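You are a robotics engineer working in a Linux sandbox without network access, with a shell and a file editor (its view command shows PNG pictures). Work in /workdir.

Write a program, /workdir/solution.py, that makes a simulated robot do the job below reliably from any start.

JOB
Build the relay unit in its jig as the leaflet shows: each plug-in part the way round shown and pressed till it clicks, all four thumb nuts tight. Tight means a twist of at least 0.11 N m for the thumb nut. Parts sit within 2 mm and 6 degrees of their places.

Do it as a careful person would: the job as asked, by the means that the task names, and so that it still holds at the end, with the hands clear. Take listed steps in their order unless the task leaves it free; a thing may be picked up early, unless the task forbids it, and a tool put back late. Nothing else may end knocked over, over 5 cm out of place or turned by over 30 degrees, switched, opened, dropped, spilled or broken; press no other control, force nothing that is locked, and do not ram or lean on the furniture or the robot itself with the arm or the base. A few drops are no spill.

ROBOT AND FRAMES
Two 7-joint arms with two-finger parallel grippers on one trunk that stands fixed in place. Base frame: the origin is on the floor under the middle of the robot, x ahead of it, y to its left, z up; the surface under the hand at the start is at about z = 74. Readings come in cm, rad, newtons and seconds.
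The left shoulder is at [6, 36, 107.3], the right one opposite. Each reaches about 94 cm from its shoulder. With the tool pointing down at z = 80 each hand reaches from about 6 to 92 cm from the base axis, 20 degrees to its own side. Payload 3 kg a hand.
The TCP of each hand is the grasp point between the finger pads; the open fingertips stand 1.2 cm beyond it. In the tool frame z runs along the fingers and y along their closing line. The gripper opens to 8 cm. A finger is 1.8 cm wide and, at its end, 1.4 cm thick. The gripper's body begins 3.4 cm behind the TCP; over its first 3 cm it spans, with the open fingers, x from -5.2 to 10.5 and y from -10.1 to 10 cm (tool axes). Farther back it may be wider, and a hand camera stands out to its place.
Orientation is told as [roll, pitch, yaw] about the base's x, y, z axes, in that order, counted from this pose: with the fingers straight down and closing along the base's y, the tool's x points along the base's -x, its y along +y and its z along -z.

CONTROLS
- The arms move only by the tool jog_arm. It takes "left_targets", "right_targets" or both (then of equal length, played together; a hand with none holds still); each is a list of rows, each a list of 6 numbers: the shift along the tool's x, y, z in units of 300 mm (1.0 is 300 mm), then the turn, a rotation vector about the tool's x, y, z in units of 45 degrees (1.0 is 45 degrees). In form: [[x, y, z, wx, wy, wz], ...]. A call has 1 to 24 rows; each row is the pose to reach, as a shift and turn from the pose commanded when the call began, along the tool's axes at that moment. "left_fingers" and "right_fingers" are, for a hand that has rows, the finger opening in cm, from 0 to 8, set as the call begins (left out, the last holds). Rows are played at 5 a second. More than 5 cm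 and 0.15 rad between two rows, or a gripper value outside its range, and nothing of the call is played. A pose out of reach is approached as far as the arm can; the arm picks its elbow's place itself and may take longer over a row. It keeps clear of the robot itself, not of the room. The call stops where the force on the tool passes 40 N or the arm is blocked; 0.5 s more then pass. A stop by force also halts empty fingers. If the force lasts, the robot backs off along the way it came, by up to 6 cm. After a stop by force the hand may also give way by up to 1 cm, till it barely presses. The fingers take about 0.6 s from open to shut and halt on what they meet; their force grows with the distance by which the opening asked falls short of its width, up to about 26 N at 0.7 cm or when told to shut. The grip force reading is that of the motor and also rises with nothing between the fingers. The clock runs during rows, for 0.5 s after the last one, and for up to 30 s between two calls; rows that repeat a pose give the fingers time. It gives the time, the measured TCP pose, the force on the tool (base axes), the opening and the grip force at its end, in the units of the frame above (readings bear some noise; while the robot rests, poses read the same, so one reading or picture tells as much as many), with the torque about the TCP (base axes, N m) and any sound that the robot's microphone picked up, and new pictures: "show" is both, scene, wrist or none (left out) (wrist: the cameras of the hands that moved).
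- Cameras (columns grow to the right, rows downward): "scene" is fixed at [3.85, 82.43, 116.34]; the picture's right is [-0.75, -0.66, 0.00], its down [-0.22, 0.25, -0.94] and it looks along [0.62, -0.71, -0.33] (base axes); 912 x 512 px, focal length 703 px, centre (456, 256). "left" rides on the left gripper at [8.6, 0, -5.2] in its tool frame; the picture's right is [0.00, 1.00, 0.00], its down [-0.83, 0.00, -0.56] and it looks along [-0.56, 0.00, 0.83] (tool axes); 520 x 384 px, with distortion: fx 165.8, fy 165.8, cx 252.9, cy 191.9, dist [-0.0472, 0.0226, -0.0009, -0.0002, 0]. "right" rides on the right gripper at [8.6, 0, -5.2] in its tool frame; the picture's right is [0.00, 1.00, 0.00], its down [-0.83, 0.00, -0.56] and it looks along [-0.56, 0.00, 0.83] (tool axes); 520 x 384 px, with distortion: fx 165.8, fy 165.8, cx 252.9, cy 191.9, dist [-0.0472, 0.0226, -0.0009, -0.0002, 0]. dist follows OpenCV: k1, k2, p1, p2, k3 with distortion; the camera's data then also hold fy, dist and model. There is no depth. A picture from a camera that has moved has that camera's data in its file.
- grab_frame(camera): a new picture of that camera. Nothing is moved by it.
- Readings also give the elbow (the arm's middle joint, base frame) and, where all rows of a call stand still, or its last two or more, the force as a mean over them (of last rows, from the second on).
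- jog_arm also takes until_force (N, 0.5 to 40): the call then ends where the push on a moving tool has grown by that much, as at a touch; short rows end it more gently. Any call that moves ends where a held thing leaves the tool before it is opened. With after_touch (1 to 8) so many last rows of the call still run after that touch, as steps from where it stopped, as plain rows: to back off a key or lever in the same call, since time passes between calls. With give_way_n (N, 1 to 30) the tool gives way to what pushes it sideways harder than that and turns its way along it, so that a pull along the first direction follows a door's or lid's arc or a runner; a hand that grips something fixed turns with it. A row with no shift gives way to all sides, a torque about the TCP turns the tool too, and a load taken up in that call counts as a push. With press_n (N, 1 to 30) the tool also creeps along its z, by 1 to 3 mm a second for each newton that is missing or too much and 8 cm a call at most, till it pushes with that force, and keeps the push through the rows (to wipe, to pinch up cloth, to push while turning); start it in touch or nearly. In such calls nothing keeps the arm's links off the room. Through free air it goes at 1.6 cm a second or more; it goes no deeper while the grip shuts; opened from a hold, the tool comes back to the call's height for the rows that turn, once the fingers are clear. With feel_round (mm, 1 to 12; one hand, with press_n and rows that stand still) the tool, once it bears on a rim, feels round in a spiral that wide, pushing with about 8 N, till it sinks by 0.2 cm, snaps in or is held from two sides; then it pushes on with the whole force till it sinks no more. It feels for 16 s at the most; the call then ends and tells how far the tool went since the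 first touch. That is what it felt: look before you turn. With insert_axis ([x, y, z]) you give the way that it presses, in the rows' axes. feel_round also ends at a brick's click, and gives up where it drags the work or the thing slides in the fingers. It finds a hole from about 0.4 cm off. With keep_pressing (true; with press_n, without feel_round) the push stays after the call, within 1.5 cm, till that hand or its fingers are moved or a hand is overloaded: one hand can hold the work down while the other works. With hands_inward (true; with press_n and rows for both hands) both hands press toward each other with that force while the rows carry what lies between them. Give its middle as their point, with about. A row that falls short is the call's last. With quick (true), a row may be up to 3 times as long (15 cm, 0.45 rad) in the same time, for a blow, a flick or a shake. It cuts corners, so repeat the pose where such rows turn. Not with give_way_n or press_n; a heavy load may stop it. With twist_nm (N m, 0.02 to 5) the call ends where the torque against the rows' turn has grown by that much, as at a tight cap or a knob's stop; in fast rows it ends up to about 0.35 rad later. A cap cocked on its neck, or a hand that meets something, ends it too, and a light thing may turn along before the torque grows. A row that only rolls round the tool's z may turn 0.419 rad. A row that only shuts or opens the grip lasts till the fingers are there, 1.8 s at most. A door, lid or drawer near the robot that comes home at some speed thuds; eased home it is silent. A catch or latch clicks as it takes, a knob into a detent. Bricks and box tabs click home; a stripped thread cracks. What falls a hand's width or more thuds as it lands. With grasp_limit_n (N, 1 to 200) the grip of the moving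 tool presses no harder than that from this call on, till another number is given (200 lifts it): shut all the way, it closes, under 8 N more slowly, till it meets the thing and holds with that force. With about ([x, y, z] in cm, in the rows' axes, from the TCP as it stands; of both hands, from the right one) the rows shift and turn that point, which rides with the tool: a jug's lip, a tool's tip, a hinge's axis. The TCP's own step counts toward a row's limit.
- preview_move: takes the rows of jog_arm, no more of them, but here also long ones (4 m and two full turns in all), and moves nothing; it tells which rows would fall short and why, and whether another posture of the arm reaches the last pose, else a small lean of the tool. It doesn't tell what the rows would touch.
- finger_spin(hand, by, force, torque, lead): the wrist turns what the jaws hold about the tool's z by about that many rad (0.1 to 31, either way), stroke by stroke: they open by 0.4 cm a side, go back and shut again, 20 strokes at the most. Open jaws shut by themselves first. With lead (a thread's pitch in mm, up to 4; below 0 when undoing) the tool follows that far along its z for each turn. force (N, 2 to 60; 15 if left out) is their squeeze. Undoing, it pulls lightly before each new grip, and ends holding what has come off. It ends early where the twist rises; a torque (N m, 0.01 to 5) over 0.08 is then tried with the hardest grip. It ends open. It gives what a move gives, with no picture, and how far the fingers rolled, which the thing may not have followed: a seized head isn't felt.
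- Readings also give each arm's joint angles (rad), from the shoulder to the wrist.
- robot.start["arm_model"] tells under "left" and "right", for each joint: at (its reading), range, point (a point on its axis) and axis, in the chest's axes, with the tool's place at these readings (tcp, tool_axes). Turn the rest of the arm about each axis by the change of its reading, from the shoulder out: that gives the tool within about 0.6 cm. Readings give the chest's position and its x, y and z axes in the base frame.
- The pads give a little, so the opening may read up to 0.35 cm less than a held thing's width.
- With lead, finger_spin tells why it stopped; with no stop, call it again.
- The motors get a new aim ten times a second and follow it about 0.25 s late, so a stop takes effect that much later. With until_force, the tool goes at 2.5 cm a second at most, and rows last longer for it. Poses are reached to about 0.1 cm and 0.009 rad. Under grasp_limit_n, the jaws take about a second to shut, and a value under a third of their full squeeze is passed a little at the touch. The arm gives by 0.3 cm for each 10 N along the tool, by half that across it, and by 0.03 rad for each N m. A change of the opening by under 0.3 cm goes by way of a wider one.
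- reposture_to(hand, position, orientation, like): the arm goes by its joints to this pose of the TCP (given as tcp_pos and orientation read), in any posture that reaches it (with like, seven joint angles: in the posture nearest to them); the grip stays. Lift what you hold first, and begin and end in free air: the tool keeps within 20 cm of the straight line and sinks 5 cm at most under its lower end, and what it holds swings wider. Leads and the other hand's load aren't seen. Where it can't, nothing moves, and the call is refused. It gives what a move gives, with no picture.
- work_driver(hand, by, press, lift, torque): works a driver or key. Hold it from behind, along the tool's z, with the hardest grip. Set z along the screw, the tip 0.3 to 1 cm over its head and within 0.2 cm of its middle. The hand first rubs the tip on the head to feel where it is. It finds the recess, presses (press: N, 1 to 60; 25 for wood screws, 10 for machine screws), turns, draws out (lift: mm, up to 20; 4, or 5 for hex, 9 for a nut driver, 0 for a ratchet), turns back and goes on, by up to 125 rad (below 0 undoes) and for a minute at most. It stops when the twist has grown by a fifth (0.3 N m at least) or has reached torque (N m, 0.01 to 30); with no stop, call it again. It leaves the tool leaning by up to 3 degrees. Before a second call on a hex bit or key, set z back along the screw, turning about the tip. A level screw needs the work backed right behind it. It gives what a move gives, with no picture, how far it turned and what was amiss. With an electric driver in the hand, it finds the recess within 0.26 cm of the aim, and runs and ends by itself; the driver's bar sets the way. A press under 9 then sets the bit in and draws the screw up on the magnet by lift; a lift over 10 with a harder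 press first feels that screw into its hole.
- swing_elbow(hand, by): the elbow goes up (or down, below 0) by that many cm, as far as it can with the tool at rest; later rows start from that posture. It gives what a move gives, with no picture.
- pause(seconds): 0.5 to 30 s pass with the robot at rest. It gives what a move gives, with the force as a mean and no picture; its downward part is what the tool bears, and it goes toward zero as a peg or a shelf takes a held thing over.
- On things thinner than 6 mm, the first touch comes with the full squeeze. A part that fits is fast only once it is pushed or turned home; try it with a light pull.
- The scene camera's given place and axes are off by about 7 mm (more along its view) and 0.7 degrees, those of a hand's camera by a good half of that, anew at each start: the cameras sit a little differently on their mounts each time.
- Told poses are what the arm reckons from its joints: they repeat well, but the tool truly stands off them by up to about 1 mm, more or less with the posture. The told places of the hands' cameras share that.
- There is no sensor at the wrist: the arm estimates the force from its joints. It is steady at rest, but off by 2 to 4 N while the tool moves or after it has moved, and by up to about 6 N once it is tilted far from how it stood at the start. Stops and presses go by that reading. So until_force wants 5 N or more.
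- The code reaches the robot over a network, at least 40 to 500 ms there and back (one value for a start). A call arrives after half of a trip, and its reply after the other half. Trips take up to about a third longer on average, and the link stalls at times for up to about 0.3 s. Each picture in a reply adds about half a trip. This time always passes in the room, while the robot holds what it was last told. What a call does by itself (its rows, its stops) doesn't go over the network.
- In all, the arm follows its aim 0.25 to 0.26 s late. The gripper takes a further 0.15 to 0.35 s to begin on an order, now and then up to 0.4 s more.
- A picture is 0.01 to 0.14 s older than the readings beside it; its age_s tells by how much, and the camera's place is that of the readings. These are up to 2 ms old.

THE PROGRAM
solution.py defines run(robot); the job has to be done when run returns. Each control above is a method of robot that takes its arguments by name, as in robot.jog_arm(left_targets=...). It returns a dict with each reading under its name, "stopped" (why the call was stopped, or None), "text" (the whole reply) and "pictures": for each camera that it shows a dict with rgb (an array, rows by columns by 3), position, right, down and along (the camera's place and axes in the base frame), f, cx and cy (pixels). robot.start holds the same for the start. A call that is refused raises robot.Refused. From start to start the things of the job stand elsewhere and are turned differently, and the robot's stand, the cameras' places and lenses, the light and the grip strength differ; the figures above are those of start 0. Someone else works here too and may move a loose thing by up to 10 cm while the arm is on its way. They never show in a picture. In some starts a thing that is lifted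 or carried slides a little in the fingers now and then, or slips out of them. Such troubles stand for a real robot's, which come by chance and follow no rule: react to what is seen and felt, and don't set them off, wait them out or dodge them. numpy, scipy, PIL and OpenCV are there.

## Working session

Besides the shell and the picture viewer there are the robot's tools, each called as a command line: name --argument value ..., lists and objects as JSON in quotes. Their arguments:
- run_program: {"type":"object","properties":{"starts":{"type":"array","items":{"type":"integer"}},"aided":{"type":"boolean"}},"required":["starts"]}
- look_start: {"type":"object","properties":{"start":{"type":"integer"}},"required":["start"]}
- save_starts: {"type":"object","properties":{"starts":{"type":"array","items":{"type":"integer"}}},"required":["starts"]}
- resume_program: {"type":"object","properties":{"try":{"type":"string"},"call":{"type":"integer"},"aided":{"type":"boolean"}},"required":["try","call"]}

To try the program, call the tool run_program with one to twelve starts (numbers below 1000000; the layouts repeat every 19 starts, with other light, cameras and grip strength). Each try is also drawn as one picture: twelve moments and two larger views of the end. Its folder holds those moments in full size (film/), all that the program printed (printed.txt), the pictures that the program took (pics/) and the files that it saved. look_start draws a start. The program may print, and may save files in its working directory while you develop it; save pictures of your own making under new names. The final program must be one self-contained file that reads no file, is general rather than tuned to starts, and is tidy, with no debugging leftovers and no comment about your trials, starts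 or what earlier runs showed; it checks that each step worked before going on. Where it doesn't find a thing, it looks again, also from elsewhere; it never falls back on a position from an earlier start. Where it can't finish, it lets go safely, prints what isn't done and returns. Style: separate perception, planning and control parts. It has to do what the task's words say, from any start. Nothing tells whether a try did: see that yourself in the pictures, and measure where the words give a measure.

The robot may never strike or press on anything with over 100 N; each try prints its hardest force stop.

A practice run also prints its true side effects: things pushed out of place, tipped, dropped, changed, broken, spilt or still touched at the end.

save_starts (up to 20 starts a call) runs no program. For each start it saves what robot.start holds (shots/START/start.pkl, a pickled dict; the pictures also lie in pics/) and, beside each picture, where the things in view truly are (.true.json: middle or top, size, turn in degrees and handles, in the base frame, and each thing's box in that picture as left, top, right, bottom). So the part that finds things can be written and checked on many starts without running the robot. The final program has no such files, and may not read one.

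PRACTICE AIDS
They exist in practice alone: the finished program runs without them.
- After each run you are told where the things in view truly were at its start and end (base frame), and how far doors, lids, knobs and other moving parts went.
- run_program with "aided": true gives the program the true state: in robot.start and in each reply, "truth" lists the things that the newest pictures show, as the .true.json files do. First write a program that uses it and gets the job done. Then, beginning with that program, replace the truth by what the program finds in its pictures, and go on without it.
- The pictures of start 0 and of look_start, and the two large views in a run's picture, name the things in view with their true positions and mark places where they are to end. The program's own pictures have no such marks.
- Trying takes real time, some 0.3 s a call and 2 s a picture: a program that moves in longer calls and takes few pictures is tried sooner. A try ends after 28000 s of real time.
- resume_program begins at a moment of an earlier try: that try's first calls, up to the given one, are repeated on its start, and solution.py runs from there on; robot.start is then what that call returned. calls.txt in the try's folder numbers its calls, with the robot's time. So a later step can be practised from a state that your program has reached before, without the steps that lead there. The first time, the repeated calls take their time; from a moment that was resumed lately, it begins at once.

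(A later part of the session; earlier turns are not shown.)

```bash
cd /workdir && cat src/h_control.py src/j_job.py
```

```text
# =============================================================================================
# Control
# =============================================================================================

ROW_UNITS = np.array([30, 30, 30, np.pi / 4, np.pi / 4, np.pi / 4])
MOST_ROWS = 24
USUAL_JOINTS = [-0.5, -0.3, 0.0, 2.5, 0.0, 0.9, -0.5]
NUT_TORQUE, THREAD_LEAD = 0.16, 0.8


class Setback(Exception):
    """A step did not go as planned; it may be tried again after a fresh look."""


class NoWay(Setback):
    """An arm can't get to where it was sent."""


class DeadEnd(Setback):
    """A setback that another try is unlikely to mend."""


class Link:
    """The calls to the robot, its newest readings, and the sounds that it has heard."""

    def __init__(self, robot):
        self.robot, self.readings, self.sounds = robot, dict(robot.start), []

    def call(self, control, **arguments):
        try:
            reply = getattr(self.robot, control)(**arguments)
        except self.robot.Refused as refusal:
            raise Setback(f'{control} was refused: {refusal}') from refusal
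        self.readings.update(reply)
        self.sounds += [line for line in reply['text'].splitlines() if line.startswith('heard')]
        return reply


class Arm:
    """Moves one hand to poses in the base frame. Its bias makes it agree with the other arm."""

    def __init__(self, link, side):
        self.link, self.side = link, side
        self.reach, self.bias = Reach(side, link.readings), np.zeros(3)
        self.aim = self.tool

    def reading(self, name):
        return np.array(self.link.readings[f'{self.side}_{name}'])

    @property
    def tool(self):
        rotation = Rotation.from_euler('xyz', self.reading('orientation')).as_matrix()
        return pose(rotation, self.reading('tcp_pos') + self.bias) @ DOWN

    @property
    def opening(self):
        return float(self.reading('gripper_width'))

    def add_bias(self, offset):
        self.bias, self.aim = self.bias + offset, shift(*offset) @ self.aim

    def play(self, poses, opening=None, **options):
        """One call through the poses; keeps track of the pose that the robot is commanded to."""
        rows = [(step_between(self.aim, each) / ROW_UNITS).tolist() for each in poses]
        if opening is not None:
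            options[f'{self.side}_fingers'] = float(np.clip(opening, 0, 8))
        reply = self.link.call('jog_arm', **{f'{self.side}_targets': rows}, **options)
        miss = step_between(poses[-1], self.tool)
        if reply['stopped'] or 'press_n' in options or length(miss[:3]) > 0.5 or length(miss[3:]) > 0.03:
            self.aim = self.tool
        else:
            drift = min(1.0, 0.25 + separation(self.aim, poses[-1])[0] / 25)
            self.aim = poses[-1] @ from_step(miss * np.repeat([drift, 0.3], 3))
        return reply

    def follow(self, poses, opening=None, settle=1):
        """Moves through the poses, and raises if the hand doesn't get there."""
        poses = [*poses, *[poses[-1]] * settle]
        for first in range(0, len(poses), MOST_ROWS):
            batch = poses[first:first + MOST_ROWS]
            reply = self.play(batch, opening)
            distance, angle = separation(self.tool, batch[-1])
            if reply['stopped']:
                raise Setback(reply['stopped'])
            if distance > 0.9 or angle > 3:
                raise NoWay(f'the {self.side} hand fell short')

    def line(self, goal, stride):
        step = step_between(self.aim, goal)
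        count = int(np.ceil(max(length(step[:3]) / stride, length(step[3:]) / 0.1, 1)))
        return [self.aim @ from_step(step * (k + 1) / count) for k in range(count)]

    def move(self, goal, stride=1.5, opening=None, settle=1):
        self.follow(self.line(goal, stride), opening, settle)

    def travel(self, corners, stride, opening=None):
        """Follows a route, setting off and arriving gently."""
        steps = [corners[0], *along_path(corners, stride, 0.13)]
        if len(steps) > 2:
            steps = [steps[0], 0.6 * steps[0] + 0.4 * steps[1], *steps[1:-1],
                     0.4 * steps[-2] + 0.6 * steps[-1], steps[-1]]
        self.follow([from_coordinates(values) for values in steps[1:] or steps], opening, settle=2)

    def can_travel(self, corners):
        """Asks the robot whether the arm, from its present posture, can follow a route."""
        steps, rows = along_path(corners, 2, 0.08) or corners, [np.zeros(6)]
        for index in np.unique(np.linspace(0, len(steps) - 1, MOST_ROWS).round().astype(int)):
            step = step_between(self.aim, from_coordinates(steps[index]))
            long_way = np.r_[step[:3], step[3:] - 2 * np.pi * unit(step[3:])]
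            rows.append(min((step, long_way), key=lambda row: length(row - rows[-1])))
        reply = self.link.call('preview_move', **{f'{self.side}_targets': (rows[1:] / ROW_UNITS).tolist()})
        return 'fall short' not in reply['text']

    def is_contorted(self):
        return abs(self.reading('joint angles')[[2, 4]]).max() > 0.7

    def raise_elbow(self):
        self.link.call('swing_elbow', hand=self.side, by=20)
        self.aim = self.tool

    def unwind_to(self, tool):
        """Goes to a pose by the joints, into the usual posture with the elbow up."""
        orientation = Rotation.from_matrix((tool @ DOWN)[:3, :3]).as_euler('xyz')
        self.link.call('reposture_to', hand=self.side, position=(tool[:3, 3] - self.bias).tolist(),
                       orientation=orientation.tolist(), like=USUAL_JOINTS)
        self.aim = self.tool

    def swing_to(self, goal):
        """Goes straight to a pose through air that is known to be free."""
        self.travel([self.reach.coordinates(tool) for tool in (self.aim, goal)], 4.5)

    def set_fingers(self, opening, **options):
        self.play([self.aim], opening, **options)

    def feel(self, goal, force, stride=0.3):
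        """Moves towards a pose till something pushes back; tells whether something did."""
        poses = self.line(goal, stride)
        return any(self.play(poses[first:first + MOST_ROWS], until_force=force)['stopped']
                   for first in range(0, len(poses), MOST_ROWS))

    def feel_round(self, force):
        """Presses down and feels round for the hole under what the hand holds."""
        self.play([self.aim] * 3, press_n=force, feel_round=4, insert_axis=(-self.aim[2, :3]).tolist())

    def spin(self, angle):
        """Turns a nut on by up to so many rad; tells whether it got tight."""
        reply = self.link.call('finger_spin', hand=self.side, by=angle, force=15, torque=NUT_TORQUE, lead=THREAD_LEAD)
        self.aim = self.tool
        return 'torque' in (reply['stopped'] or '')


class Camera:
    """Takes pictures with one hand's camera."""

    def __init__(self, arm):
        self.arm, self.mount, self.offsets, self.gains = arm, np.eye(4), [], np.ones(3, np.float32)

    def look(self, scene=None):
        arm = self.arm
        picture = arm.link.call('grab_frame', camera=arm.side)['pictures'][arm.side]
        self.offsets.append(picture['position'] + arm.bias - (arm.tool @ HAND_CAMERA)[:3, 3])
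        view = View(picture, arm.side, arm.opening, np.mean(self.offsets, 0) - arm.bias, self.mount)
        if scene:
            view.gains = self.gains = mat_gains(view, scene.bench, scene.things(), self.gains)
        return view


# =============================================================================================
# The job
# =============================================================================================

TABLE_HEIGHT = 74.0
MOST_MOVES, MOST_DEAD_ENDS = 30, 4
OVERVIEWS = [shift(56, 10, 106) @ turn(Y, 15) @ DOWN, shift(60, -4, 104) @ turn(Y, 22) @ DOWN,
             shift(58, 22, 110) @ turn(Z, -30) @ turn(Y, 10) @ DOWN]
# For the right hand, and mirrored for the left: point on the bench, distance, yaw and pitch of the tool.
JIG_SHOTS = [(0, 0, 22, 0, -5), (0, 4, 22, 130, 20), (0, 3, 22, -50, 25)]
BENCH_SHOTS = [(8, -22, 26, 40, 30), (32, -18, 26, 100, 20), (30, 20, 26, 0, 15), (42, 2, 26, 20, 25)]
CLOSER_SHOTS = [(x, y, 19, yaw, 25) for x, ys, yaw in (
    (4, (-28, -14, 0, 12), 70), (18, (26, 12, -4, -20, -32), -20), (32, (-28, -12, 4, 20), 60), (46, (24, 6, -12, -28), 0))
    for y in ys]


class Job:
    """Finds the things, and fits one kind of part after another."""

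    def __init__(self, robot):
        link = Link(robot)
        self.cameras = {side: Camera(Arm(link, side)) for side in ('left', 'right')}
        self.scene, self.hands = None, {}

    def hand(self, side):
        """The hand of one side, with the other one out of its way."""
        for other in self.hands.values():
            if other.arm.side != side:
                other.park()
        return self.hands[side]

    def find_workplace(self):
        """Finds the jig and the leaflet from high above. Gives the picture that shows them."""
        camera, other = self.cameras['left'], self.cameras['right'].arm
        other.swing_to(rest_pose(other))
        for tool in OVERVIEWS:
            camera.arm.swing_to(tool)
            view = camera.look()
            fit = find_jig([view], TABLE_HEIGHT)
            if fit.support > LIKELY:
                self.scene = Scene(fit.pose)
                view.gains = mat_gains(view, self.scene.bench, self.scene.things(), view.gains)
                self.scene.leaflet = find_leaflet([view], self.scene.bench, [])
                self.hands = {side: Hand(each, self.scene) for side, each in self.cameras.items()}
                return view
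        raise Setback('the jig is nowhere to be seen')

    def shoot(self, side, shots):
        hand = self.hand(side)
        mirror = -hand.arm.reach.sign
        views = [hand.look_at(carry(self.scene.bench, (mirror * x, y, 1)), distance, mirror * yaw, pitch)
                 for x, y, distance, yaw, pitch in shots]
        return [view for view in views if view]

    def survey(self):
        """Looks over the whole bench, sets both cameras true on the jig, and finds the parts."""
        overview = self.find_workplace()
        views = [overview, *(view for side in self.hands for view in self.shoot(side, JIG_SHOTS + BENCH_SHOTS))]
        jigs = {}
        for side, camera in self.cameras.items():
            camera.mount, jigs[side] = calibrate([view for view in views if view.side == side], self.scene.jig)
        self.scene.anchor(np.mean(list(jigs.values()), 0))
        for side, camera in self.cameras.items():
            camera.arm.add_bias(self.scene.jig[:3, 3] - jigs[side][:3, 3])
        for view in views:
            view.move_by(self.cameras[view.side].arm.bias)
        self.scene.leaflet = find_leaflet([overview], self.scene.bench, [])
        self.scene.discover(views)

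    def look_round(self, point, distance):
        return self.hand('left' if point[1] > 0 else 'right').look_round(point, distance)

    def make_sure(self, parts):
        """Takes a closer look at parts that were found anew."""
        for part in parts:
            self.scene.confirm(self.look_round(part.middle, 11 + part.kind.shape.radius), part)

    def search(self, kind):
        """Looks for parts where they were lost and then, for those needed now, on the unit and all over the bench."""
        scene = self.scene
        places, scene.lost = [*scene.lost, (kind, carry(scene.jig, 2 * Z))], []
        for distance, (wanted, point) in itertools.product((20, 15, 28), places):
            if scene.missing(wanted):
                self.make_sure(scene.discover(self.look_round(point, distance), point))
        for shots, side in itertools.product((JIG_SHOTS + BENCH_SHOTS, CLOSER_SHOTS), self.hands):
            if scene.missing(kind):
                self.make_sure(scene.discover(self.shoot(side, shots)))

    def advance(self, kind):
        """Makes one move towards fitting a part of this kind."""
        scene = self.scene
        self.search(kind)
        transfer = plan_transfer(scene, [hand.arm.reach for hand in self.hands.values()], scene.loose(kind))
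        if transfer is None:
            for part in scene.loose(kind):
                scene.lose(part)
            scene.mishaps.clear()
            raise DeadEnd(f'no {kind.name} is found where it can be taken')
        handling = Handling(self.hand(transfer.side), transfer)
        try:
            handling.run()
        except Setback as setback:
            handling.recover(setback)
            raise

    def fit_one(self, kind):
        count, dead_ends = len(self.scene.fitted(kind)), 0
        for _ in range(MOST_MOVES):
            try:
                self.advance(kind)
            except Setback as setback:
                print(f'Setback: {setback}.')
                dead_ends += isinstance(setback, DeadEnd)
            if len(self.scene.fitted(kind)) > count:
                return
            if dead_ends == MOST_DEAD_ENDS:
                break
        raise Setback(f'a {kind.name} could not be fitted')

    def fit_all(self, kind):
        while self.scene.open_seats(kind):
            self.fit_one(kind)

    def left_to_do(self):
        counts = {kind.name: len(self.scene.open_seats(kind) if self.scene else kind.seats) for kind in BUILD_ORDER}
        return ', '.join(f'{count} x {name}' for name, count in counts.items() if count)

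    def stand_clear(self):
        for hand in self.hands.values():
            with contextlib.suppress(Setback):
                hand.park()


def run(robot):
    job = Job(robot)
    try:
        job.survey()
        for kind in BUILD_ORDER:
            job.fit_all(kind)
        print('The relay unit is built.')
    except Setback as setback:
        print(f'Stopped: {setback}. Not fitted: {job.left_to_do()}.')
    job.stand_clear()
```

```bash
cd /workdir && cat src/i_skills.py
```

```text
CLUTTER_HEIGHT = 5.3


def rest_pose(arm):
    return shift(38, 58 * arm.reach.sign, 102) @ DOWN


class Hand:
    """An arm and its camera at work in the scene, keeping clear of what is in it."""

    def __init__(self, camera, scene):
        self.arm, self.camera, self.scene = camera.arm, camera, scene
        self.part, self.held = None, None

    def clearance(self, *more):
        return Clearance(self.arm.reach, [*self.scene.things(self.part), *more])

    def try_to_go(self, goal, opening=None, low=False, then=()):
        """Takes a free way to a pose from which the arm can go on to the poses in then, if there is one.

        Unless low, the way also passes over any loose part whose place is not known.
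        """
        arm, clearance, widest = self.arm, self.clearance(), max(opening or 0, self.arm.opening)
        if widest > arm.opening + 0.1 and clearance.of_fingers(arm.aim, widest) < 0.5:
            arm.move(shift(z=4) @ arm.aim)
        load = self.part and Bulk([(self.part.kind.shape, self.held)])
        points = np.vstack([bulk.points for bulk in (HAND_BULK, finger_bulk(round(widest, 1)), load) if bulk])
        droop = -min((points @ tool[2, :3]).min() for tool in (arm.aim, goal))
        height = 0 if low else self.scene.bench[2, 3] + CLUTTER_HEIGHT + droop
        for route in itertools.islice(clearance.routes(arm.aim, goal, opening or widest, load, height), 4):
            if arm.can_travel([*route, *map(arm.reach.coordinates, then)]):
                arm.travel(route, 4.5 if load is None else 1.8 if self.part.kind.is_plate else 3.0, opening)
                return True
        return False

    def go(self, goal, opening=None, low=False, then=()):
        """Goes to a pose; where the arm's posture is in the way, it mends that first."""
        if self.try_to_go(goal, opening, low, then):
            return
        if self.part:
            self.arm.raise_elbow()
        else:
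            self.park()
        if not self.try_to_go(goal, opening, False, then):
            raise NoWay(f'the {self.arm.side} hand finds no free way')

    def park(self):
        arm, rest = self.arm, rest_pose(self.arm)
        if separation(arm.aim, rest)[0] > 2 and not self.try_to_go(rest):
            with contextlib.suppress(Setback):
                arm.move(shift(z=rest[2, 3] - arm.aim[2, 3]) @ arm.aim, 3)
            arm.unwind_to(rest)
        if arm.is_contorted():
            with contextlib.suppress(Setback):
                arm.unwind_to(rest)

    def look(self):
        return self.camera.look(self.scene)

    def look_at(self, point, distance, yaw, pitch):
        """A picture of a point from about the wished direction, or None if the camera can't get there."""
        clutter = BENCH_TOP, self.scene.bench @ shift(z=CLUTTER_HEIGHT - 1)
        viewpoints = itertools.islice(self.clearance(clutter).viewpoints(point, distance, yaw, pitch), 5)
        return self.look() if any(self.try_to_go(tool, 8.0) for tool in viewpoints) else None

    def look_round(self, point, distance):
        """Pictures of a point from three sides."""
        views = [self.look_at(point, distance, -self.arm.reach.sign * yaw, pitch)
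                 for yaw, pitch in ((-30, 10), (30, 32), (110, 10))]
        return [view for view in views if view]

    def aim_for(self, tool, view):
        """The command that brings the tool to a pose, allowing for how far it stood off at the picture."""
        return tool @ inverse(view.tool) @ self.arm.aim

    def holds(self):
        return self.arm.opening > 0.3

    def check_hold(self):
        if not self.holds():
            raise Setback(f'the {self.part.kind.name} slipped out of the fingers')

    def look_at_load(self):
        """Takes a picture and finds in it how the part sits in the fingers."""
        self.check_hold()
        view = self.look()
        fit = fit_in_hand(view, self.part.kind, self.held, self.scene.things(self.part))
        self.held = fit.pose if fit.support > 0.4 else self.held
        self.part.pose = view.tool @ self.held
        return view

    def let_go(self, depth=1.5):
        """Opens just enough to free the part, and draws back from it."""
        arm = self.arm
        if self.part:
            self.part.pose, self.part = usual_twin(self.part.kind, arm.tool @ self.held), None
        arm.set_fingers(arm.opening + RELEASE_SLACK + 0.05)
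        arm.move(arm.aim @ shift(z=-depth - 2), 1.0, settle=2)

    def put_down_here(self):
        """Lowers the held part onto whatever is under it, and lets go."""
        self.arm.feel(shift(z=self.scene.bench[2, 3] - self.arm.aim[2, 3]) @ self.arm.aim, 5)
        self.let_go()


class Handling:
    """Carries out one transfer, and checks each of its steps."""

    def __init__(self, hand, transfer):
        self.hand, self.arm, self.scene, self.transfer = hand, hand.arm, hand.scene, transfer
        self.part, self.kind, self.grip = transfer.part, transfer.part.kind, transfer.grip
        self.origin, self.working_at = self.part.pose, None

    def judge(self):
        return GripJudge(self.arm.reach, self.scene, self.part)

    def opening(self):
        return self.judge().opening_for(self.part.pose @ self.grip.tool, self.grip.width)

    def run(self):
        self.working_at = self.origin @ self.grip.tool
        self.reach_round(self.close_look())
        stud = self.kind is THUMB_NUT and self.scene.seat_under(self.part)
        if stud:
            self.tighten()
            self.check_seated(nearest_twin(self.kind, self.scene.jig @ shift(*stud), self.part.pose), stud)
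            return
        self.grasp()
        if self.transfer.seat is None:
            self.set_down(self.transfer.goal)
        else:
            self.check_seated(self.fit(), self.transfer.seat)

    def hover(self, side_looks):
        """Comes to just over the part, with pictures from some places beside that and, last, from there."""
        hand, tool = self.hand, self.part.pose @ self.grip.tool
        opening, clearance = self.opening(), hand.clearance()
        above, views = tool @ shift(z=-self.grip.depth - 2), []
        for offset in ((-7, 0, 0), (-3, 6, 0), (-3, -6, 0), (0, 6, -4), (0, -6, -4), (-5, 0, -5)):
            beside = shift(z=3) @ above @ shift(*offset)
            if (len(views) < side_looks and clearance.of_all(beside, opening) > 1.0
                    and hand.try_to_go(beside, opening, bool(views))):
                views.append(hand.look())
        hand.go(above, opening, bool(views), then=[tool])
        return [*views, hand.look()]

    def close_look(self):
        """Hovers over the part and makes sure of its pose. Gives the picture taken from there."""
        part = self.part
        for side_looks in (1, 3) if lean(part.pose) < 4 else (3,):
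            part.pose = self.origin
            views = self.hover(side_looks)
            quality = self.scene.confirm(views, part)
            if not 0.3 < quality < CERTAIN:
                break
        if quality < LIKELY:
            self.scene.lose(part)
            raise Setback(f'the {self.kind.name} is no longer where it was')
        self.origin = part.pose = self.workable_pose(nearest_twin(self.kind, part.pose, self.origin))
        return views[-1]

    def workable_pose(self, seen):
        """A pose that agrees with the one seen, as far as pictures can tell, and leaves room for the grip."""
        grip, middle = self.grip, shift(*self.kind.shape.middle)
        x, y, _ = ((seen - self.origin) @ middle)[:3, 3]
        swing = turn_about((self.origin @ middle)[:3, 3], Z, heading((seen @ inverse(self.origin))[:, 0]))
        if np.less(separation(self.origin @ grip.tool, seen @ grip.tool), (1.0, 12)).all():
            for place in (seen, shift(x, y) @ swing @ self.origin, self.origin):
                if (np.less(separation(place @ middle, seen @ middle), (0.18, 6)).all()
                        and np.isfinite(self.judge().pick_cost(place @ grip.tool, grip.width, slack=0.06))):
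                    return place
        raise Setback(f'the {self.kind.name} lies otherwise than it seemed')

    def reach_round(self, view):
        """Brings the open fingers down round the part."""
        arm, grip = self.arm, self.grip
        target = self.hand.aim_for(self.part.pose @ grip.tool, view)
        arm.move(target @ shift(z=-grip.depth - 0.6), opening=self.opening())
        if arm.feel(target, 8) and separation(arm.tool, target)[0] > 0.25:
            arm.move(target @ shift(z=-grip.depth - 2))
            self.scene.doubt(self.part.middle)
            raise Setback(f'the fingers met something beside the {self.kind.name}')

    def grasp(self):
        hand, arm, grip = self.hand, self.arm, self.grip
        arm.set_fingers(0)
        if not hand.holds() or grip.is_square and abs(arm.opening + 0.08 - grip.width) > 0.35:
            arm.set_fingers(max(arm.opening, grip.width))
            hand.let_go(grip.depth)
            self.scene.lose(self.part)
            raise Setback(f'the fingers did not close squarely on the {self.kind.name}')
        miss = step_between(arm.tool, self.part.pose @ grip.tool)
        hand.part, hand.held = self.part, from_step(miss * [1, 0, 1, 0, 1, 0]) @ inverse(grip.tool)
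        hand.held[1, 3] -= carry(hand.held, self.kind.handle.centre)[1]
        self.lift()
        hand.check_hold()

    def lift(self):
        """Lifts the part straight up, and right off the studs if it is among them."""
        jig, bulk = self.scene.jig, Bulk([(self.kind.shape, self.hand.held)])
        rise = jig[2, 3] + STUD_HEIGHT + 0.7 - carry(self.arm.tool, bulk.points)[:, 2].min()
        is_over_jig = (abs(carry(inverse(jig), self.arm.tool[:3, 3])[:2]) < JIG.high[:2]).all()
        self.arm.move(shift(z=max(rise, 2) if is_over_jig else 3.5) @ self.arm.aim, 0.9)

    def set_down(self, goal):
        """Lowers the held part onto the bench and lets go of it."""
        hand, arm = self.hand, self.arm
        tool, ground = goal @ inverse(hand.held), Bulk([(self.kind.shape, goal)]).low[2]
        self.working_at = tool
        hand.go(shift(z=2.5) @ tool, then=[tool])
        view = hand.look_at_load() if self.grip.is_square else hand.look()
        too_low = ground - Bulk([(self.kind.shape, tool @ hand.held)]).low[2]
        target = hand.aim_for(tool, view)
        arm.move(shift(z=max(too_low, 0) + (0.6 if self.grip.is_square else 1.2)) @ target, 1.0)
        arm.feel(shift(z=-0.25) @ target, 5, 0.1)
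        hand.let_go(self.grip.depth)
        self.part.pose = shift(*self.part.middle[:2], ground) @ on_level(self.kind, levelled(self.part.pose))

    def line_up(self):
        """Brings the part to just above its socket or stud. Gives the seat's pose and the command for it."""
        hand, part = self.hand, self.part
        for height in (0.5, 0.25):
            view = hand.look_at_load()
            goal = nearest_twin(self.kind, self.scene.seat_pose([view], part, self.transfer.seat), part.pose)
            tool = goal @ inverse(hand.held)
            if not np.isfinite(self.judge().put_cost(tool, self.arm.opening, slack=0.2)):
                raise Setback(f'the {self.kind.name} has slid too far in the fingers')
            target = hand.aim_for(tool, view)
            above = shift(z=self.arm.aim[2, 3] - target[2, 3]) @ target
            if separation(above, self.arm.aim)[0] > 0.3:
                self.arm.move(above, 1.0)
            self.arm.move(shift(z=self.kind.entry + height) @ target, 1.0, settle=2)
        return goal, target

    def height_over(self, goal):
        return (self.arm.tool @ self.hand.held)[2, 3] - goal[2, 3]

    def press_home(self, goal, target):
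        """Pushes the part down into its seat; tells whether it got there."""
        arm, sounds = self.arm, self.arm.link.sounds
        sounds.clear()

        def is_home():
            return any('snap' in sound or 'click' in sound for sound in sounds) if self.kind.clicks \
                else self.height_over(goal) < 0.2

        arm.feel(shift(z=max(self.kind.entry - 1.2, -0.5)) @ target, 6, 0.15)
        if self.kind.entry - 1.0 > self.height_over(goal) > 0.2:
            arm.feel(shift(z=-0.3) @ target, 7)
        if not is_home():
            self.hand.check_hold()
            arm.feel_round(18 if self.kind.clicks else 5)
        return is_home()

    def start_nut(self, goal, target):
        """Sets the nut on the tip of its stud; tells whether it sank onto it."""
        self.arm.feel(target, 5, 0.12)
        self.hand.check_hold()
        if self.height_over(goal) > self.kind.entry - 0.1:
            self.arm.feel_round(4)
        if self.height_over(goal) < 0.15:
            raise Setback('the thumb nut does not meet the thread')
        return self.height_over(goal) < self.kind.entry - 0.1

    def tighten(self):
        self.hand.part = None
        try:
            is_tight = any(self.arm.spin(18) for _ in range(4))
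        finally:
            self.hand.let_go(self.grip.depth)
        if not is_tight:
            raise DeadEnd('the thumb nut did not get tight')

    def fit(self):
        """Puts the held part into its seat and lets go of it. Gives the seat's pose."""
        hand, kind = self.hand, self.kind
        height = kind.entry + (2.8 if kind.clicks else 2)
        tool = self.working_at = self.transfer.goal @ inverse(hand.held)
        hand.go(shift(z=height) @ tool, then=[tool])
        for _ in range(3):
            goal, target = self.line_up()
            if kind is THUMB_NUT and self.start_nut(goal, target):
                self.tighten()
                return goal
            if kind is not THUMB_NUT and self.press_home(goal, target):
                hand.let_go(self.grip.depth)
                return goal
            self.arm.move(shift(z=target[2, 3] + height - self.arm.aim[2, 3]) @ self.arm.aim, 0.7, settle=2)
        raise Setback(f'the {kind.name} does not go into its seat')

    def check_seated(self, goal, seat):
        """Counts the part as fitted if it clicked home, or if the pictures show it in its seat."""
        self.part.pose = goal
        if not (self.kind.clicks or self.scene.shows_seated([self.hand.look()], self.part)
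                or self.scene.shows_seated(self.hand.look_round(self.part.middle, 16), self.part)):
            self.scene.lose(self.part)
            raise Setback(f'the {self.kind.name} does not show in its seat')
        self.scene.mark_fitted(self.part, seat)

    def resting_places(self):
        """Poses on the bench in which the held part can be left, the most useful first."""
        planner = TransferPlanner([self.arm.reach], self.scene, self.part)
        grip = Grip(inverse(self.hand.held), self.arm.opening, self.grip.depth, 0)
        for place in (*[self.transfer.goal] * 3, self.origin, self.origin, DOWN @ self.hand.held):
            _, goal, _ = planner.set_down(self.judge(), grip, on_level(self.kind, place), for_good=True)
            if goal is not None:
                yield goal
        yield self.origin

    def take_stock(self, setback):
        """Notes a mishap, and the loss of the part if it has left the fingers. Tells whether it is still held."""
        hand = self.hand
        self.scene.mishaps.append((self.arm.side, self.working_at, MOST_MISHAPS if isinstance(setback, NoWay) else 1))
        if hand.part:
            self.arm.set_fingers(0)
            self.part.pose = self.arm.tool @ hand.held
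            if not hand.holds():
                hand.part = None
                self.scene.lose(self.part, self.origin)
        return hand.part is not None

    def recover(self, setback):
        """Frees the hand after a setback, by standing a part that it still holds on the bench."""
        if not self.take_stock(setback):
            return
        with contextlib.suppress(Setback):
            self.lift()
        for goal in self.resting_places():
            try:
                self.set_down(goal)
                return
            except Setback as another:
                if not self.take_stock(another):
                    return
        self.hand.put_down_here()
```

```bash
cd /workdir && cat src/e_scene.py dev/hook.py dev/mk.py dev/t_plan.py dev/lib.py
```

```text
@dataclass(eq=False)
class Part:
    kind: Kind
    pose: np.ndarray
    seat: tuple = None

    @property
    def middle(self):
        return carry(self.pose, self.kind.shape.middle)

    @property
    def placed(self):
        return self.kind.shape, self.pose


class Scene:
    """What is known to be where, which parts have gone astray, and which arm had a mishap at which pose."""

    def __init__(self, jig):
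        self.leaflet, self.parts, self.lost, self.mishaps = None, [], [], []
        self.anchor(jig)

    def anchor(self, jig):
        self.jig = shift(*jig[:3, 3]) @ turn(Z, heading(jig[:, 0]))
        self.bench = self.jig @ shift(z=-BASE_HEIGHT)

    def things(self, *without):
        """Shape and pose of everything but the given parts; the bench top comes first."""
        return [*((shape, self.bench @ place) for shape, place in FURNITURE), (JIG, self.jig),
                *((shape, self.leaflet @ place) for shape, place in LEAFLET_BULK if self.leaflet is not None),
                *(part.placed for part in self.parts if part not in without)]

    def loose(self, kind=None):
        return [part for part in self.parts if part.seat is None and kind in (None, part.kind)]

    def fitted(self, kind=None):
        return [part for part in self.parts if part.seat is not None and kind in (None, part.kind)]

    def open_seats(self, kind):
        return [seat for seat in kind.seats if seat not in [part.seat for part in self.fitted(kind)]]

    def missing(self, kind):
        return len(self.open_seats(kind)) - len(self.loose(kind))

    def discover(self, views, around=None):
        """Adds the missing parts that the pictures show, on the whole bench or around a point, and gives them."""
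        known = len(self.parts)
        low, high = np.array([BENCH_LEFT, BENCH_FRONT, 0.3]), np.array([BENCH_RIGHT, BENCH_BACK, 4.2])
        if around is not None:
            x, y, _ = carry(inverse(self.bench), around)
            low[:2], high = np.maximum(low[:2], (x - 18, y - 18)), np.r_[np.minimum(high[:2], (x + 18, y + 18)), 8.5]
        for plates in (True, False):
            kinds = [kind for kind in BUILD_ORDER if kind.is_plate == plates and self.missing(kind)]
            ballot = kinds and Ballot(views, self.things(), self.bench, low, high)
            for kind in sorted(kinds, key=lambda each: len(each.telltales)):
                self.parts += [Part(kind, sighting.pose) for sighting in
                               find_parts(views, ballot, kind, self.missing(kind), self.things())]
        return self.parts[known:]

    def lose(self, part, since=None):
        """Notes where to look for a part: at its last place, and along its way from an earlier one."""
        way = (part.pose if since is None else since)[:2, 3] - part.pose[:2, 3]
        self.parts.remove(part)
        self.lost += [(part.kind, np.r_[part.middle[:2] + share * way, self.bench[2, 3] + 1])
                      for share in np.linspace(0, 1, 1 + int(np.ceil((length(way) - 6) / 20)))]

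    def confirm(self, views, part):
        """Refines a loose part's pose from close pictures, and tells how sure it is that the part is there."""
        anchor = part.kind.shape.solids[part.kind.telltales[0]].centre
        sighting = recognise(views, part.kind, carry(part.pose, anchor), anchor, self.things(part), [part.pose])
        if sighting.quality > LIKELY:
            part.pose = sighting.pose
        return sighting.quality

    def doubt(self, point):
        """Gives up the poses of the loose parts round a point, so that they are looked for anew."""
        for part in self.loose():
            if length(part.middle - point) < 12:
                self.lose(part)

    def seat_under(self, part):
        """The open seat that a part stands in or just over, or None."""
        offsets = {seat: part.pose[:3, 3] - carry(self.jig, seat) for seat in self.open_seats(part.kind)}
        return next((seat for seat, offset in offsets.items()
                     if length(offset[:2]) < 0.25 and offset[2] < 0.7 and lean(part.pose) < 8), None)

    def shows_seated(self, views, part):
        """Whether the pictures show a part at the pose that it was just given."""
        fit = fit_pose(views, *part.placed, (5, 3, 2, 1.5), stiffness_of(0.15, 2), self.things(part))
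        distance, angle = separation(fit.pose, part.pose)
        return fit.support > LIKELY and distance < 0.25 and angle < (1.2 if part.kind.is_plate else 5)

    def mark_fitted(self, part, seat):
        part.seat, part.pose = seat, nearest_twin(part.kind, self.jig @ shift(*seat), part.pose)

    def seat_pose(self, views, part, seat):
        """Where the pictures put a seat: sockets go by the board, all else by the base and its studs."""
        carrier = self.fitted(MAIN_BOARD)[0] if part.kind.clicks else None
        shape, place = carrier.placed if carrier else (JIG, self.jig)
        others = [each for each in self.things(carrier) if each[0] is not JIG]
        fit = fit_pose(views, shape, place, (4, 2.5, 1.5, 1.5), stiffness_of(0.08, 0.15), others)
        return (fit.pose if fit.support > 0.45 else place) @ shift(*seat) @ shift(z=-BOARD_TOP if carrier else 0)


# ---- development hooks
import pickle, time, os, traceback, base64
LOG=open('log.txt','w'); T00=time.time(); STATE=dict(n=0,views=0,t=0)
def log(*a): LOG.write(' '.join(map(str,a))+'\n'); LOG.flush()
_print=print
def print(*a):
    log('!!',*a)
    if not str(a[0]).startswith('Setback'): _print(*a)
np.set_printoptions(precision=2,suppress=True,linewidth=200)
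def deg(s): return np.r_[s[:3],np.degrees(s[3:])].round(2)
def wrap(owner,name,after=None,before=None):
    f=owner[name] if isinstance(owner,dict) else getattr(owner,name)
    def g(*a,**k):
        pre=before(*a,**k) if before else None
        r=f(*a,**k)
        if after: after(r,pre,*a,**k)
        return r
    g.__name__=name
    owner.__setitem__(name,g) if isinstance(owner,dict) else setattr(owner,name,g)
class Cap(BaseException): pass
def _call(r,pre,link,control,**k):
    STATE['n']+=1
    if time.time()-T00>float(CONFIG.get('cap',2400)): raise Cap()
    if r.get('truth'): STATE['truth']=r['truth']
    if control=='preview_move' and 'short' in r['text']: log('   #%d preview'%STATE['n'],r['text'][r['text'].find('('):][:110],link.readings[('left' if 'left_targets' in k else 'right')+'_joint angles'])
    if control in('grab_frame','preview_move'): return
    s=k.get('hand') or ('left' if 'left_targets' in k else 'right'); STATE['t']=r.get('time_s')
    log('   #%d t%.0f %s %s'%(STATE['n'],r.get('time_s',0),control[:6],s[0]),len(k.get(s+'_targets',())),{a:(round(b,2) if isinstance(b,float) else b) for a,b in k.items() if 'targets' not in a and a not in('hand','insert_axis')} or '',r.get(s+'_tcp_pos'),'F',r.get(s+'_force'),'Mz',r.get(s+'_moment',[0]*3)[2],'w',r.get(s+'_gripper_width'),r.get(s+'_finger_force'),r['stopped'] or '',r.get('heard',''),r.get('fingers rolled',''),*[l for l in r['text'].splitlines() if 'felt' in l or 'reach' in l or 'touch' in l])
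wrap(Link,'call',_call)
os.makedirs('v',exist_ok=True)
def scene_state(sc): return sc and (sc.jig,sc.leaflet,[(p.kind.name,p.pose,p.seat) for p in sc.parts],[(k.name,p) for k,p in sc.lost])
def _look(v,pre,cam,scene=None):
    v.id=STATE['views']; STATE['views']+=1
    pickle.dump((dict(v.__dict__),scene_state(scene),STATE.get('truth')),open('v/%03d.pkl'%v.id,'wb'))
wrap(Camera,'look',_look)
def _adv(job,kind):
    pickle.dump((scene_state(job.scene),{s:(c.mount,c.offsets,c.gains,c.arm.bias,c.arm.aim) for s,c in job.cameras.items()}),open('v/state%d.pkl'%STATE['n'],'wb'))
    log('== %s after call %d, t %.0f real %.0f'%(kind.name,STATE['n'],STATE['t'],time.time()-T00))
wrap(Job,'advance',None,_adv)
def _plan(t,t0,sc,R,parts):
    log('  PLAN',*(('NONE',[(p.middle,round(lean(p.pose))) for p in parts]) if t is None else (t.side,t.part.kind.name,t.part.middle,'lean %.0f'%lean(t.part.pose),'->',t.seat[:2] if t.seat else ('STAGE',t.goal[:2,3],round(lean(t.goal))),'cost %.1f depth %.2f w %.2f'%(t.cost,t.grip.depth,t.grip.width),'tilts',[round(180-lean(q@t.grip.tool)) for q in (t.part.pose,t.goal)])),'%.0fs'%(time.time()-t0))
wrap(globals(),'plan_transfer',_plan,lambda *a:time.time())
def _rec(s,pre,views,kind,spot,anchor,others,hints=()):
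    if len(hints): log('  confirm v',[v.id for v in views],'q%.2f s%.2f'%(s.quality,s.support),deg(step_between(hints[0],s.pose)),carry(s.pose,kind.shape.middle),'lean %.0f'%lean(s.pose),'mark %.2f'%mark_contrast(views,kind,s.pose,others))
wrap(globals(),'recognise',_rec)
wrap(globals(),'fit_in_hand',lambda f,pre,v,kind,held,*a:log('  inhand v%d s%.2f'%(v.id,f.support),deg(step_between(shift(),f.pose@inverse(held))),'origin moved',(f.pose-held)[:3,3]))
wrap(Scene,'seat_pose',lambda P,pre,sc,views,part,seat:log('  seat',deg(step_between(sc.jig@shift(*seat),P))))
wrap(Scene,'discover',lambda r,pre,sc,views,around=None:log('  discover',[v.id for v in views],[(p.kind.name,p.middle.round(1).tolist(),round(lean(p.pose))) for p in sc.parts[pre:]],'missing',[k.name for k in BUILD_ORDER if sc.missing(k)]),lambda sc,*a:len(sc.parts))
def _seated(r,pre,sc,views,part):
    f=fit_pose(views,*part.placed,(5,3,2,1.5),stiffness_of(.15,2),sc.things(part)); log('  SEATED',r,[v.id for v in views],'s%.2f'%f.support,deg(step_between(part.pose,f.pose)))
wrap(Scene,'shows_seated',_seated)
wrap(Handling,'start_nut',lambda r,pre,h,goal,target:log('  nut on',r,'at',deg(step_between(goal,h.arm.tool@h.hand.held))))
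wrap(Handling,'press_home',lambda r,pre,h,goal,target:log('  home',r,'at',deg(step_between(goal,h.arm.tool@h.hand.held))))
wrap(globals(),'calibrate',lambda r,pre,*a:log('  cal',deg(step_between(shift(),r[0])),deg(step_between(shift(),r[1]))))
if CONFIG.get('drop'):
    RNG=np.random.default_rng(int(time.time()*1e6)%2**31); _go=Hand.try_to_go; _follow=Arm.follow
    def try_to_go(hand,*a,**k):
        p=hand.part; STATE['drop']=p and not p.kind.is_plate and getattr(p.kind,'drops',0)<(1+(len(p.kind.seats)>2)) and RNG.random()<float(CONFIG['drop'])/len(p.kind.seats)**.5 and p
        try: return _go(hand,*a,**k)
        finally: STATE['drop']=None
    def follow(arm,poses,opening=None,settle=1):
        p=STATE.pop('drop',None)
        if not p or len(poses)<6: return _follow(arm,poses,opening,settle)
        k=RNG.integers(1,len(poses)-2); p.kind.drops=getattr(p.kind,'drops',0)+1
        _follow(arm,poses[:k],None,0); log('  DROP',p.kind.name,'at',carry(poses[k+1],np.zeros(3)))
        arm.play(poses[k:k+6],arm.opening+.8); arm.set_fingers(0)
        t=arm.link.call('grab_frame',camera='scene').get('truth') or []
        log('  TRUTH',[(q['centre'],q['tilt']) for q in t if p.kind.name in q['name']])
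        raise Setback('test drop')
    Hand.try_to_go=try_to_go; Arm.follow=follow
if CONFIG.get('nospin'):
    def _spin(arm,angle):
        arm.link.call('finger_spin',hand=arm.side,by=4,force=15,torque=NUT_TORQUE,lead=THREAD_LEAD); arm.aim=arm.tool; return True
    Arm.spin=_spin; _cs=Handling.check_seated
    Handling.check_seated=lambda h,goal,seat:h.scene.mark_fitted(h.part,seat) if h.kind is THUMB_NUT else _cs(h,goal,seat)
_run=run
def run(robot):
    try:
        if CONFIG.get('until'): 
            f=Job.fit_all; names=[k.name for k in BUILD_ORDER]
            Job.fit_all=lambda job,kind:f(job,kind) if names.index(kind.name)<=names.index(CONFIG['until']) else None
        if CONFIG.get('state'):
            def survey(job):
                (j,l,P,L),cams=pickle.loads(base64.b64decode(CONFIG['state'])); K={k.name:k for k in BUILD_ORDER}
                sc=job.scene=Scene(j); sc.leaflet=l; sc.parts=[Part(K[n],p,s) for n,p,s in P]; sc.lost=[(K[q[0]],q[1] if len(q)==2 else q[1][:3,3]) for q in L]; STATE['n']=CONFIG['call']
                for s,c in job.cameras.items(): c.mount,c.offsets,c.gains,c.arm.bias,c.arm.aim=cams[s]
                job.hands={s:Hand(c,sc) for s,c in job.cameras.items()}
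            Job.survey=survey
        _run(robot)
    except Cap: print('dev: time cap')
    except Exception:
        log(traceback.format_exc()); raise
    log('END real %.0f'%(time.time()-T00))
"""usage: mk.py [until=KIND] [state=runs/X:call] [extra=file]"""
import sys,glob,base64
c=dict(a.split('=') for a in sys.argv[1:])
if 'state' in c:
    r,n=c['state'].split(':'); c['call']=int(n); c['state']=base64.b64encode(open('/workdir/runs/%s/v/state%s.pkl'%(r,n),'rb').read()).decode()
s=''.join(open(f).read() for f in sorted(glob.glob('/workdir/src/*.py')))+'\nCONFIG=%r\n'%c+open('/workdir/dev/hook.py').read()+(open(c['extra']).read() if 'extra' in c else '')
compile(s,'solution.py','exec'); open('/workdir/solution.py','w').write(s)
import sys; sys.path.insert(0,'/workdir/dev')
from lib import *
def load(k):
    f='/tmp/scene%d.pkl'%k
    if not os.path.exists(f):
        vs,b,known,truth=world(k); sc=Scene(b@shift(z=1.2)); sc.leaflet=world.leaflet; sc.discover(vs)
        pickle.dump((sc.jig,sc.leaflet,[(p.kind.name,p.pose) for p in sc.parts]),open(f,'wb'))
    j,l,P=pickle.load(open(f,'rb')); sc=Scene(j); sc.leaflet=l; sc.parts=[Part(KINDS[n],p) for n,p in P]
    st=pickle.load(open('/workdir/shots/%d/start.pkl'%k,'rb')); return sc,[Reach(s,st) for s in ('left','right')]
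if __name__=='__main__':
  for k in map(int,sys.argv[1:]):
    sc,R=load(k); out=[]; t00=time.time()
    for kind in BUILD_ORDER:
        n=0
        while sc.open_seats(kind) and n<8:
            n+=1; t0=time.time(); t=plan_transfer(sc,R,sc.loose(kind)) if sc.loose(kind) else None
            if t is None: out.append('NONE:%s%s %.0fs'%(kind.name,[(p.middle.round(1),round(lean(p.pose))) for p in sc.loose(kind)],time.time()-t0)); break
            a,c=(180-lean(q@t.grip.tool) for q in (t.part.pose,t.goal))
            if t.cost>6 or not t.seat or c>5 or time.time()-t0>6: out.append('%s%s:%s c%.1f(%.1f) %d/%d %.0fs'%('' if t.seat else '*',t.part.kind.name.split()[-1],t.side[0],t.cost,t.grip.cost,round(a),round(c),time.time()-t0))
            t.part.pose=t.goal if t.seat or lean(t.goal)>40 else shift(*t.goal[:2,3],74)@turn(Z,heading(t.goal[:,0])); t.part.seat=t.seat
    print(k,len(sc.parts),'%.0fs'%(time.time()-t00),' | '.join(out),flush=True)
import sys,glob,pickle,json,time,os
os.environ.setdefault('OPENBLAS_NUM_THREADS','1')
sys.path.insert(0,'/workdir/dev')
from mont import mont
for _f in sorted(glob.glob('/workdir/src/*.py')): exec(compile(open(_f).read(),_f,'exec'))
np.set_printoptions(precision=3,suppress=True,linewidth=170)
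def overlay(view,items,zoom=4,pad=12,others=(),size=None):
    px=np.vstack([view.project(carry(p,s.corners)) for s,p in items])
    lo=np.clip(px.min(0)-pad,0,view.size-8).astype(int); hi=np.maximum(np.clip(px.max(0)+pad,0,view.size).astype(int),lo+8)
    if size: zoom=size/max(hi-lo)
    im=cv2.resize(view.raw[lo[1]:hi[1],lo[0]:hi[0]],None,fx=zoom,fy=zoom,interpolation=cv2.INTER_CUBIC)
    for s,p in items:
        e=visible_edges(view,s,p,others)
        if e is None: continue
        for q in e[1]:
            c=((q-lo+.5)*zoom-.5); cv2.circle(im,(int(c[0]*8),int(c[1]*8)),5,(255,0,255),-1,cv2.LINE_AA,3)
    return im[::-1,::-1].copy()
def shape_fit(groups,make,par,free,mounts,iters=(4,3,2,1.5,1.5),fit_mount=False,vsd=(.05,.1),verbose=True,psd=[2,2,2,.3,.3,.3]):
    """groups: list of [views,pose]; joint fit of poses, per-view error, shape parameters, mounts"""
    par=dict(par); cams=sorted(mounts); V=[(g,v) for g in range(len(groups)) for v in groups[g][0]]
    dv=np.zeros((len(V),6)); n=6*len(groups)+6*len(cams)+6*len(V)+len(free); o1=6*len(groups); o2=o1+6*len(cams); o3=o2+6*len(V)
    for reach in iters:
        sh=make(par); alt=[make(dict(par,**{k:par[k]+1e-2})) for k in free]; J=[];O=[];W=[]
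        for i,(g,v) in enumerate(V):
            key=getattr(v,'key',v.side)
            v.pose=v.told@mounts[key]@from_step(dv[i]); P=groups[g][1]
            m=match_edges(v,sh,P,reach)
            if m is None: continue
            j=np.zeros((len(m.points),n)); j[:,6*g:6*g+6]=leverage(m,P); c=cams.index(key)
            j[:,o1+6*c:o1+6*c+6]=j[:,o2+6*i:o2+6*i+6]=-leverage(m,v.pose)
            loc=carry(inverse(P),m.points); u=(loc-sh.centres[m.solids])/sh.halves[m.solids]
            for k,a in enumerate(alt): j[:,o3+k]=(((a.centres[m.solids]+u*a.halves[m.solids]-loc)/1e-2)*(m.slopes@P[:3,:3])).sum(1)
            J.append(j);O.append(m.offsets);W.append(m.weights)
        J=np.vstack(J);O=np.concatenate(O);W=np.concatenate(W)
        sd=np.r_[list(psd)*len(groups),([.4]*3+[.01]*3 if fit_mount else [1e-6]*6)*len(cams),([vsd[0]]*3+[np.radians(vsd[1])]*3)*len(V),[.3]*len(free)]
        pull=np.zeros(n); pull[o2:o3]=-dv.ravel()
        st,inf=robust_solve(J,O,W,np.diag(sd**-2.),pull,.5*reach)
        for g in range(len(groups)): groups[g][1]=groups[g][1]@from_step(st[6*g:6*g+6])
        for c,k in enumerate(cams): mounts[k]=mounts[k]@from_step(st[o1+6*c:o1+6*c+6])
        dv+=st[o2:o3].reshape(-1,6)
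        for k,f in enumerate(free): par[f]+=st[o3+k]
    e=np.sqrt(np.diag(np.linalg.inv(inf)))
    if verbose: print('res %.3f'%(1.48*np.median(abs(O-J@st)[W>.2])),' '.join('%s=%.3f(%.0f)'%(f,par[f],1000*e[o3+k]) for k,f in enumerate(free)))
    return par,dv
def survey(k):
    return pickle.load(open(sorted(glob.glob('/workdir/runs/01[0-2]_start%d/shots.pkl'%k))[-1],'rb'))
LAYOUTS=sorted(int(p.split('start')[1].split('/')[0]) for p in glob.glob('/workdir/runs/01[0-2]_start*/shots.pkl'))
def survey_views(k,cal=True):
    d=survey(k); out=[]; jigs={}; furn=[(s,d['bench']@p) for s,p in FURNITURE[1:]]+[(JIG,d['bench']@shift(z=1.2))]
    C=pickle.load(open('/tmp/cal.pkl','rb')) if cal else None
    for side in ('left','right'):
        ss=[s for s in d['shots'] if s['cam']==side]
        off=np.mean([s['position']-(s['T']@HAND_CAMERA)[:3,3] for s in ss],0)
        for s in ss:
            v=View(s,side,s['w'],off,C[k,side][0] if cal else np.eye(4)); v.name=s['name']; v.gains=mat_gains(v,d['bench'],furn); out.append(v)
        if cal: jigs[side]=C[k,side][1]
    truth={}
    for s in d['shots']:
        for t in s['truth']: truth[t['name'],round(t['centre'][0]),round(t['centre'][1])]=t
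    return out,(jigs if cal else d['bench']),list(truth.values())
NAMES={'relay':'plug-in relay','spacer':'long spacer'}
def world(k):
    vs,jigs,truth=survey_views(k); jig=jigs['left']; jig=shift(*jig[:2,3],75.2)@turn(Z,heading(jig[:,0])); b=jig@shift(z=-1.2)
    for v in vs: v.pose=v.told=jig@inverse(jigs[v.side])@v.pose
    L=find_leaflet([vs[i] for i in (0,6,13)],b,[]); world.leaflet=L
    return vs,b,[(s,b@p) for s,p in FURNITURE]+[(JIG,jig)]+[(s,L@p) for s,p in LEAFLET_BULK],truth
def crop(v,c,r,size=200):
    q=v.project(c); n=r*v.focal[0]/((c-v.eye)@v.pose[:3,2]); g=np.stack(np.meshgrid(*[np.linspace(n,-n,size)]*2),-1)+q
    return np.clip(cv2.remap(v.raw,np.float32(g),None,cv2.INTER_CUBIC)*v.gains,0,255).astype(np.uint8)
KINDS={k.name:k for k in BUILD_ORDER}
def rview(run,i):
    d,s,truth=pickle.load(open('/workdir/runs/%s/v/%03d.pkl'%(run,i),'rb')); v=View.__new__(View); v.__dict__.update(d); v.truth=truth; sc=None
    if s: sc=Scene(s[0]); sc.leaflet=s[1]; sc.parts=[Part(KINDS[n],p,q) for n,p,q in s[2]]
    v.scene=sc; return v
```

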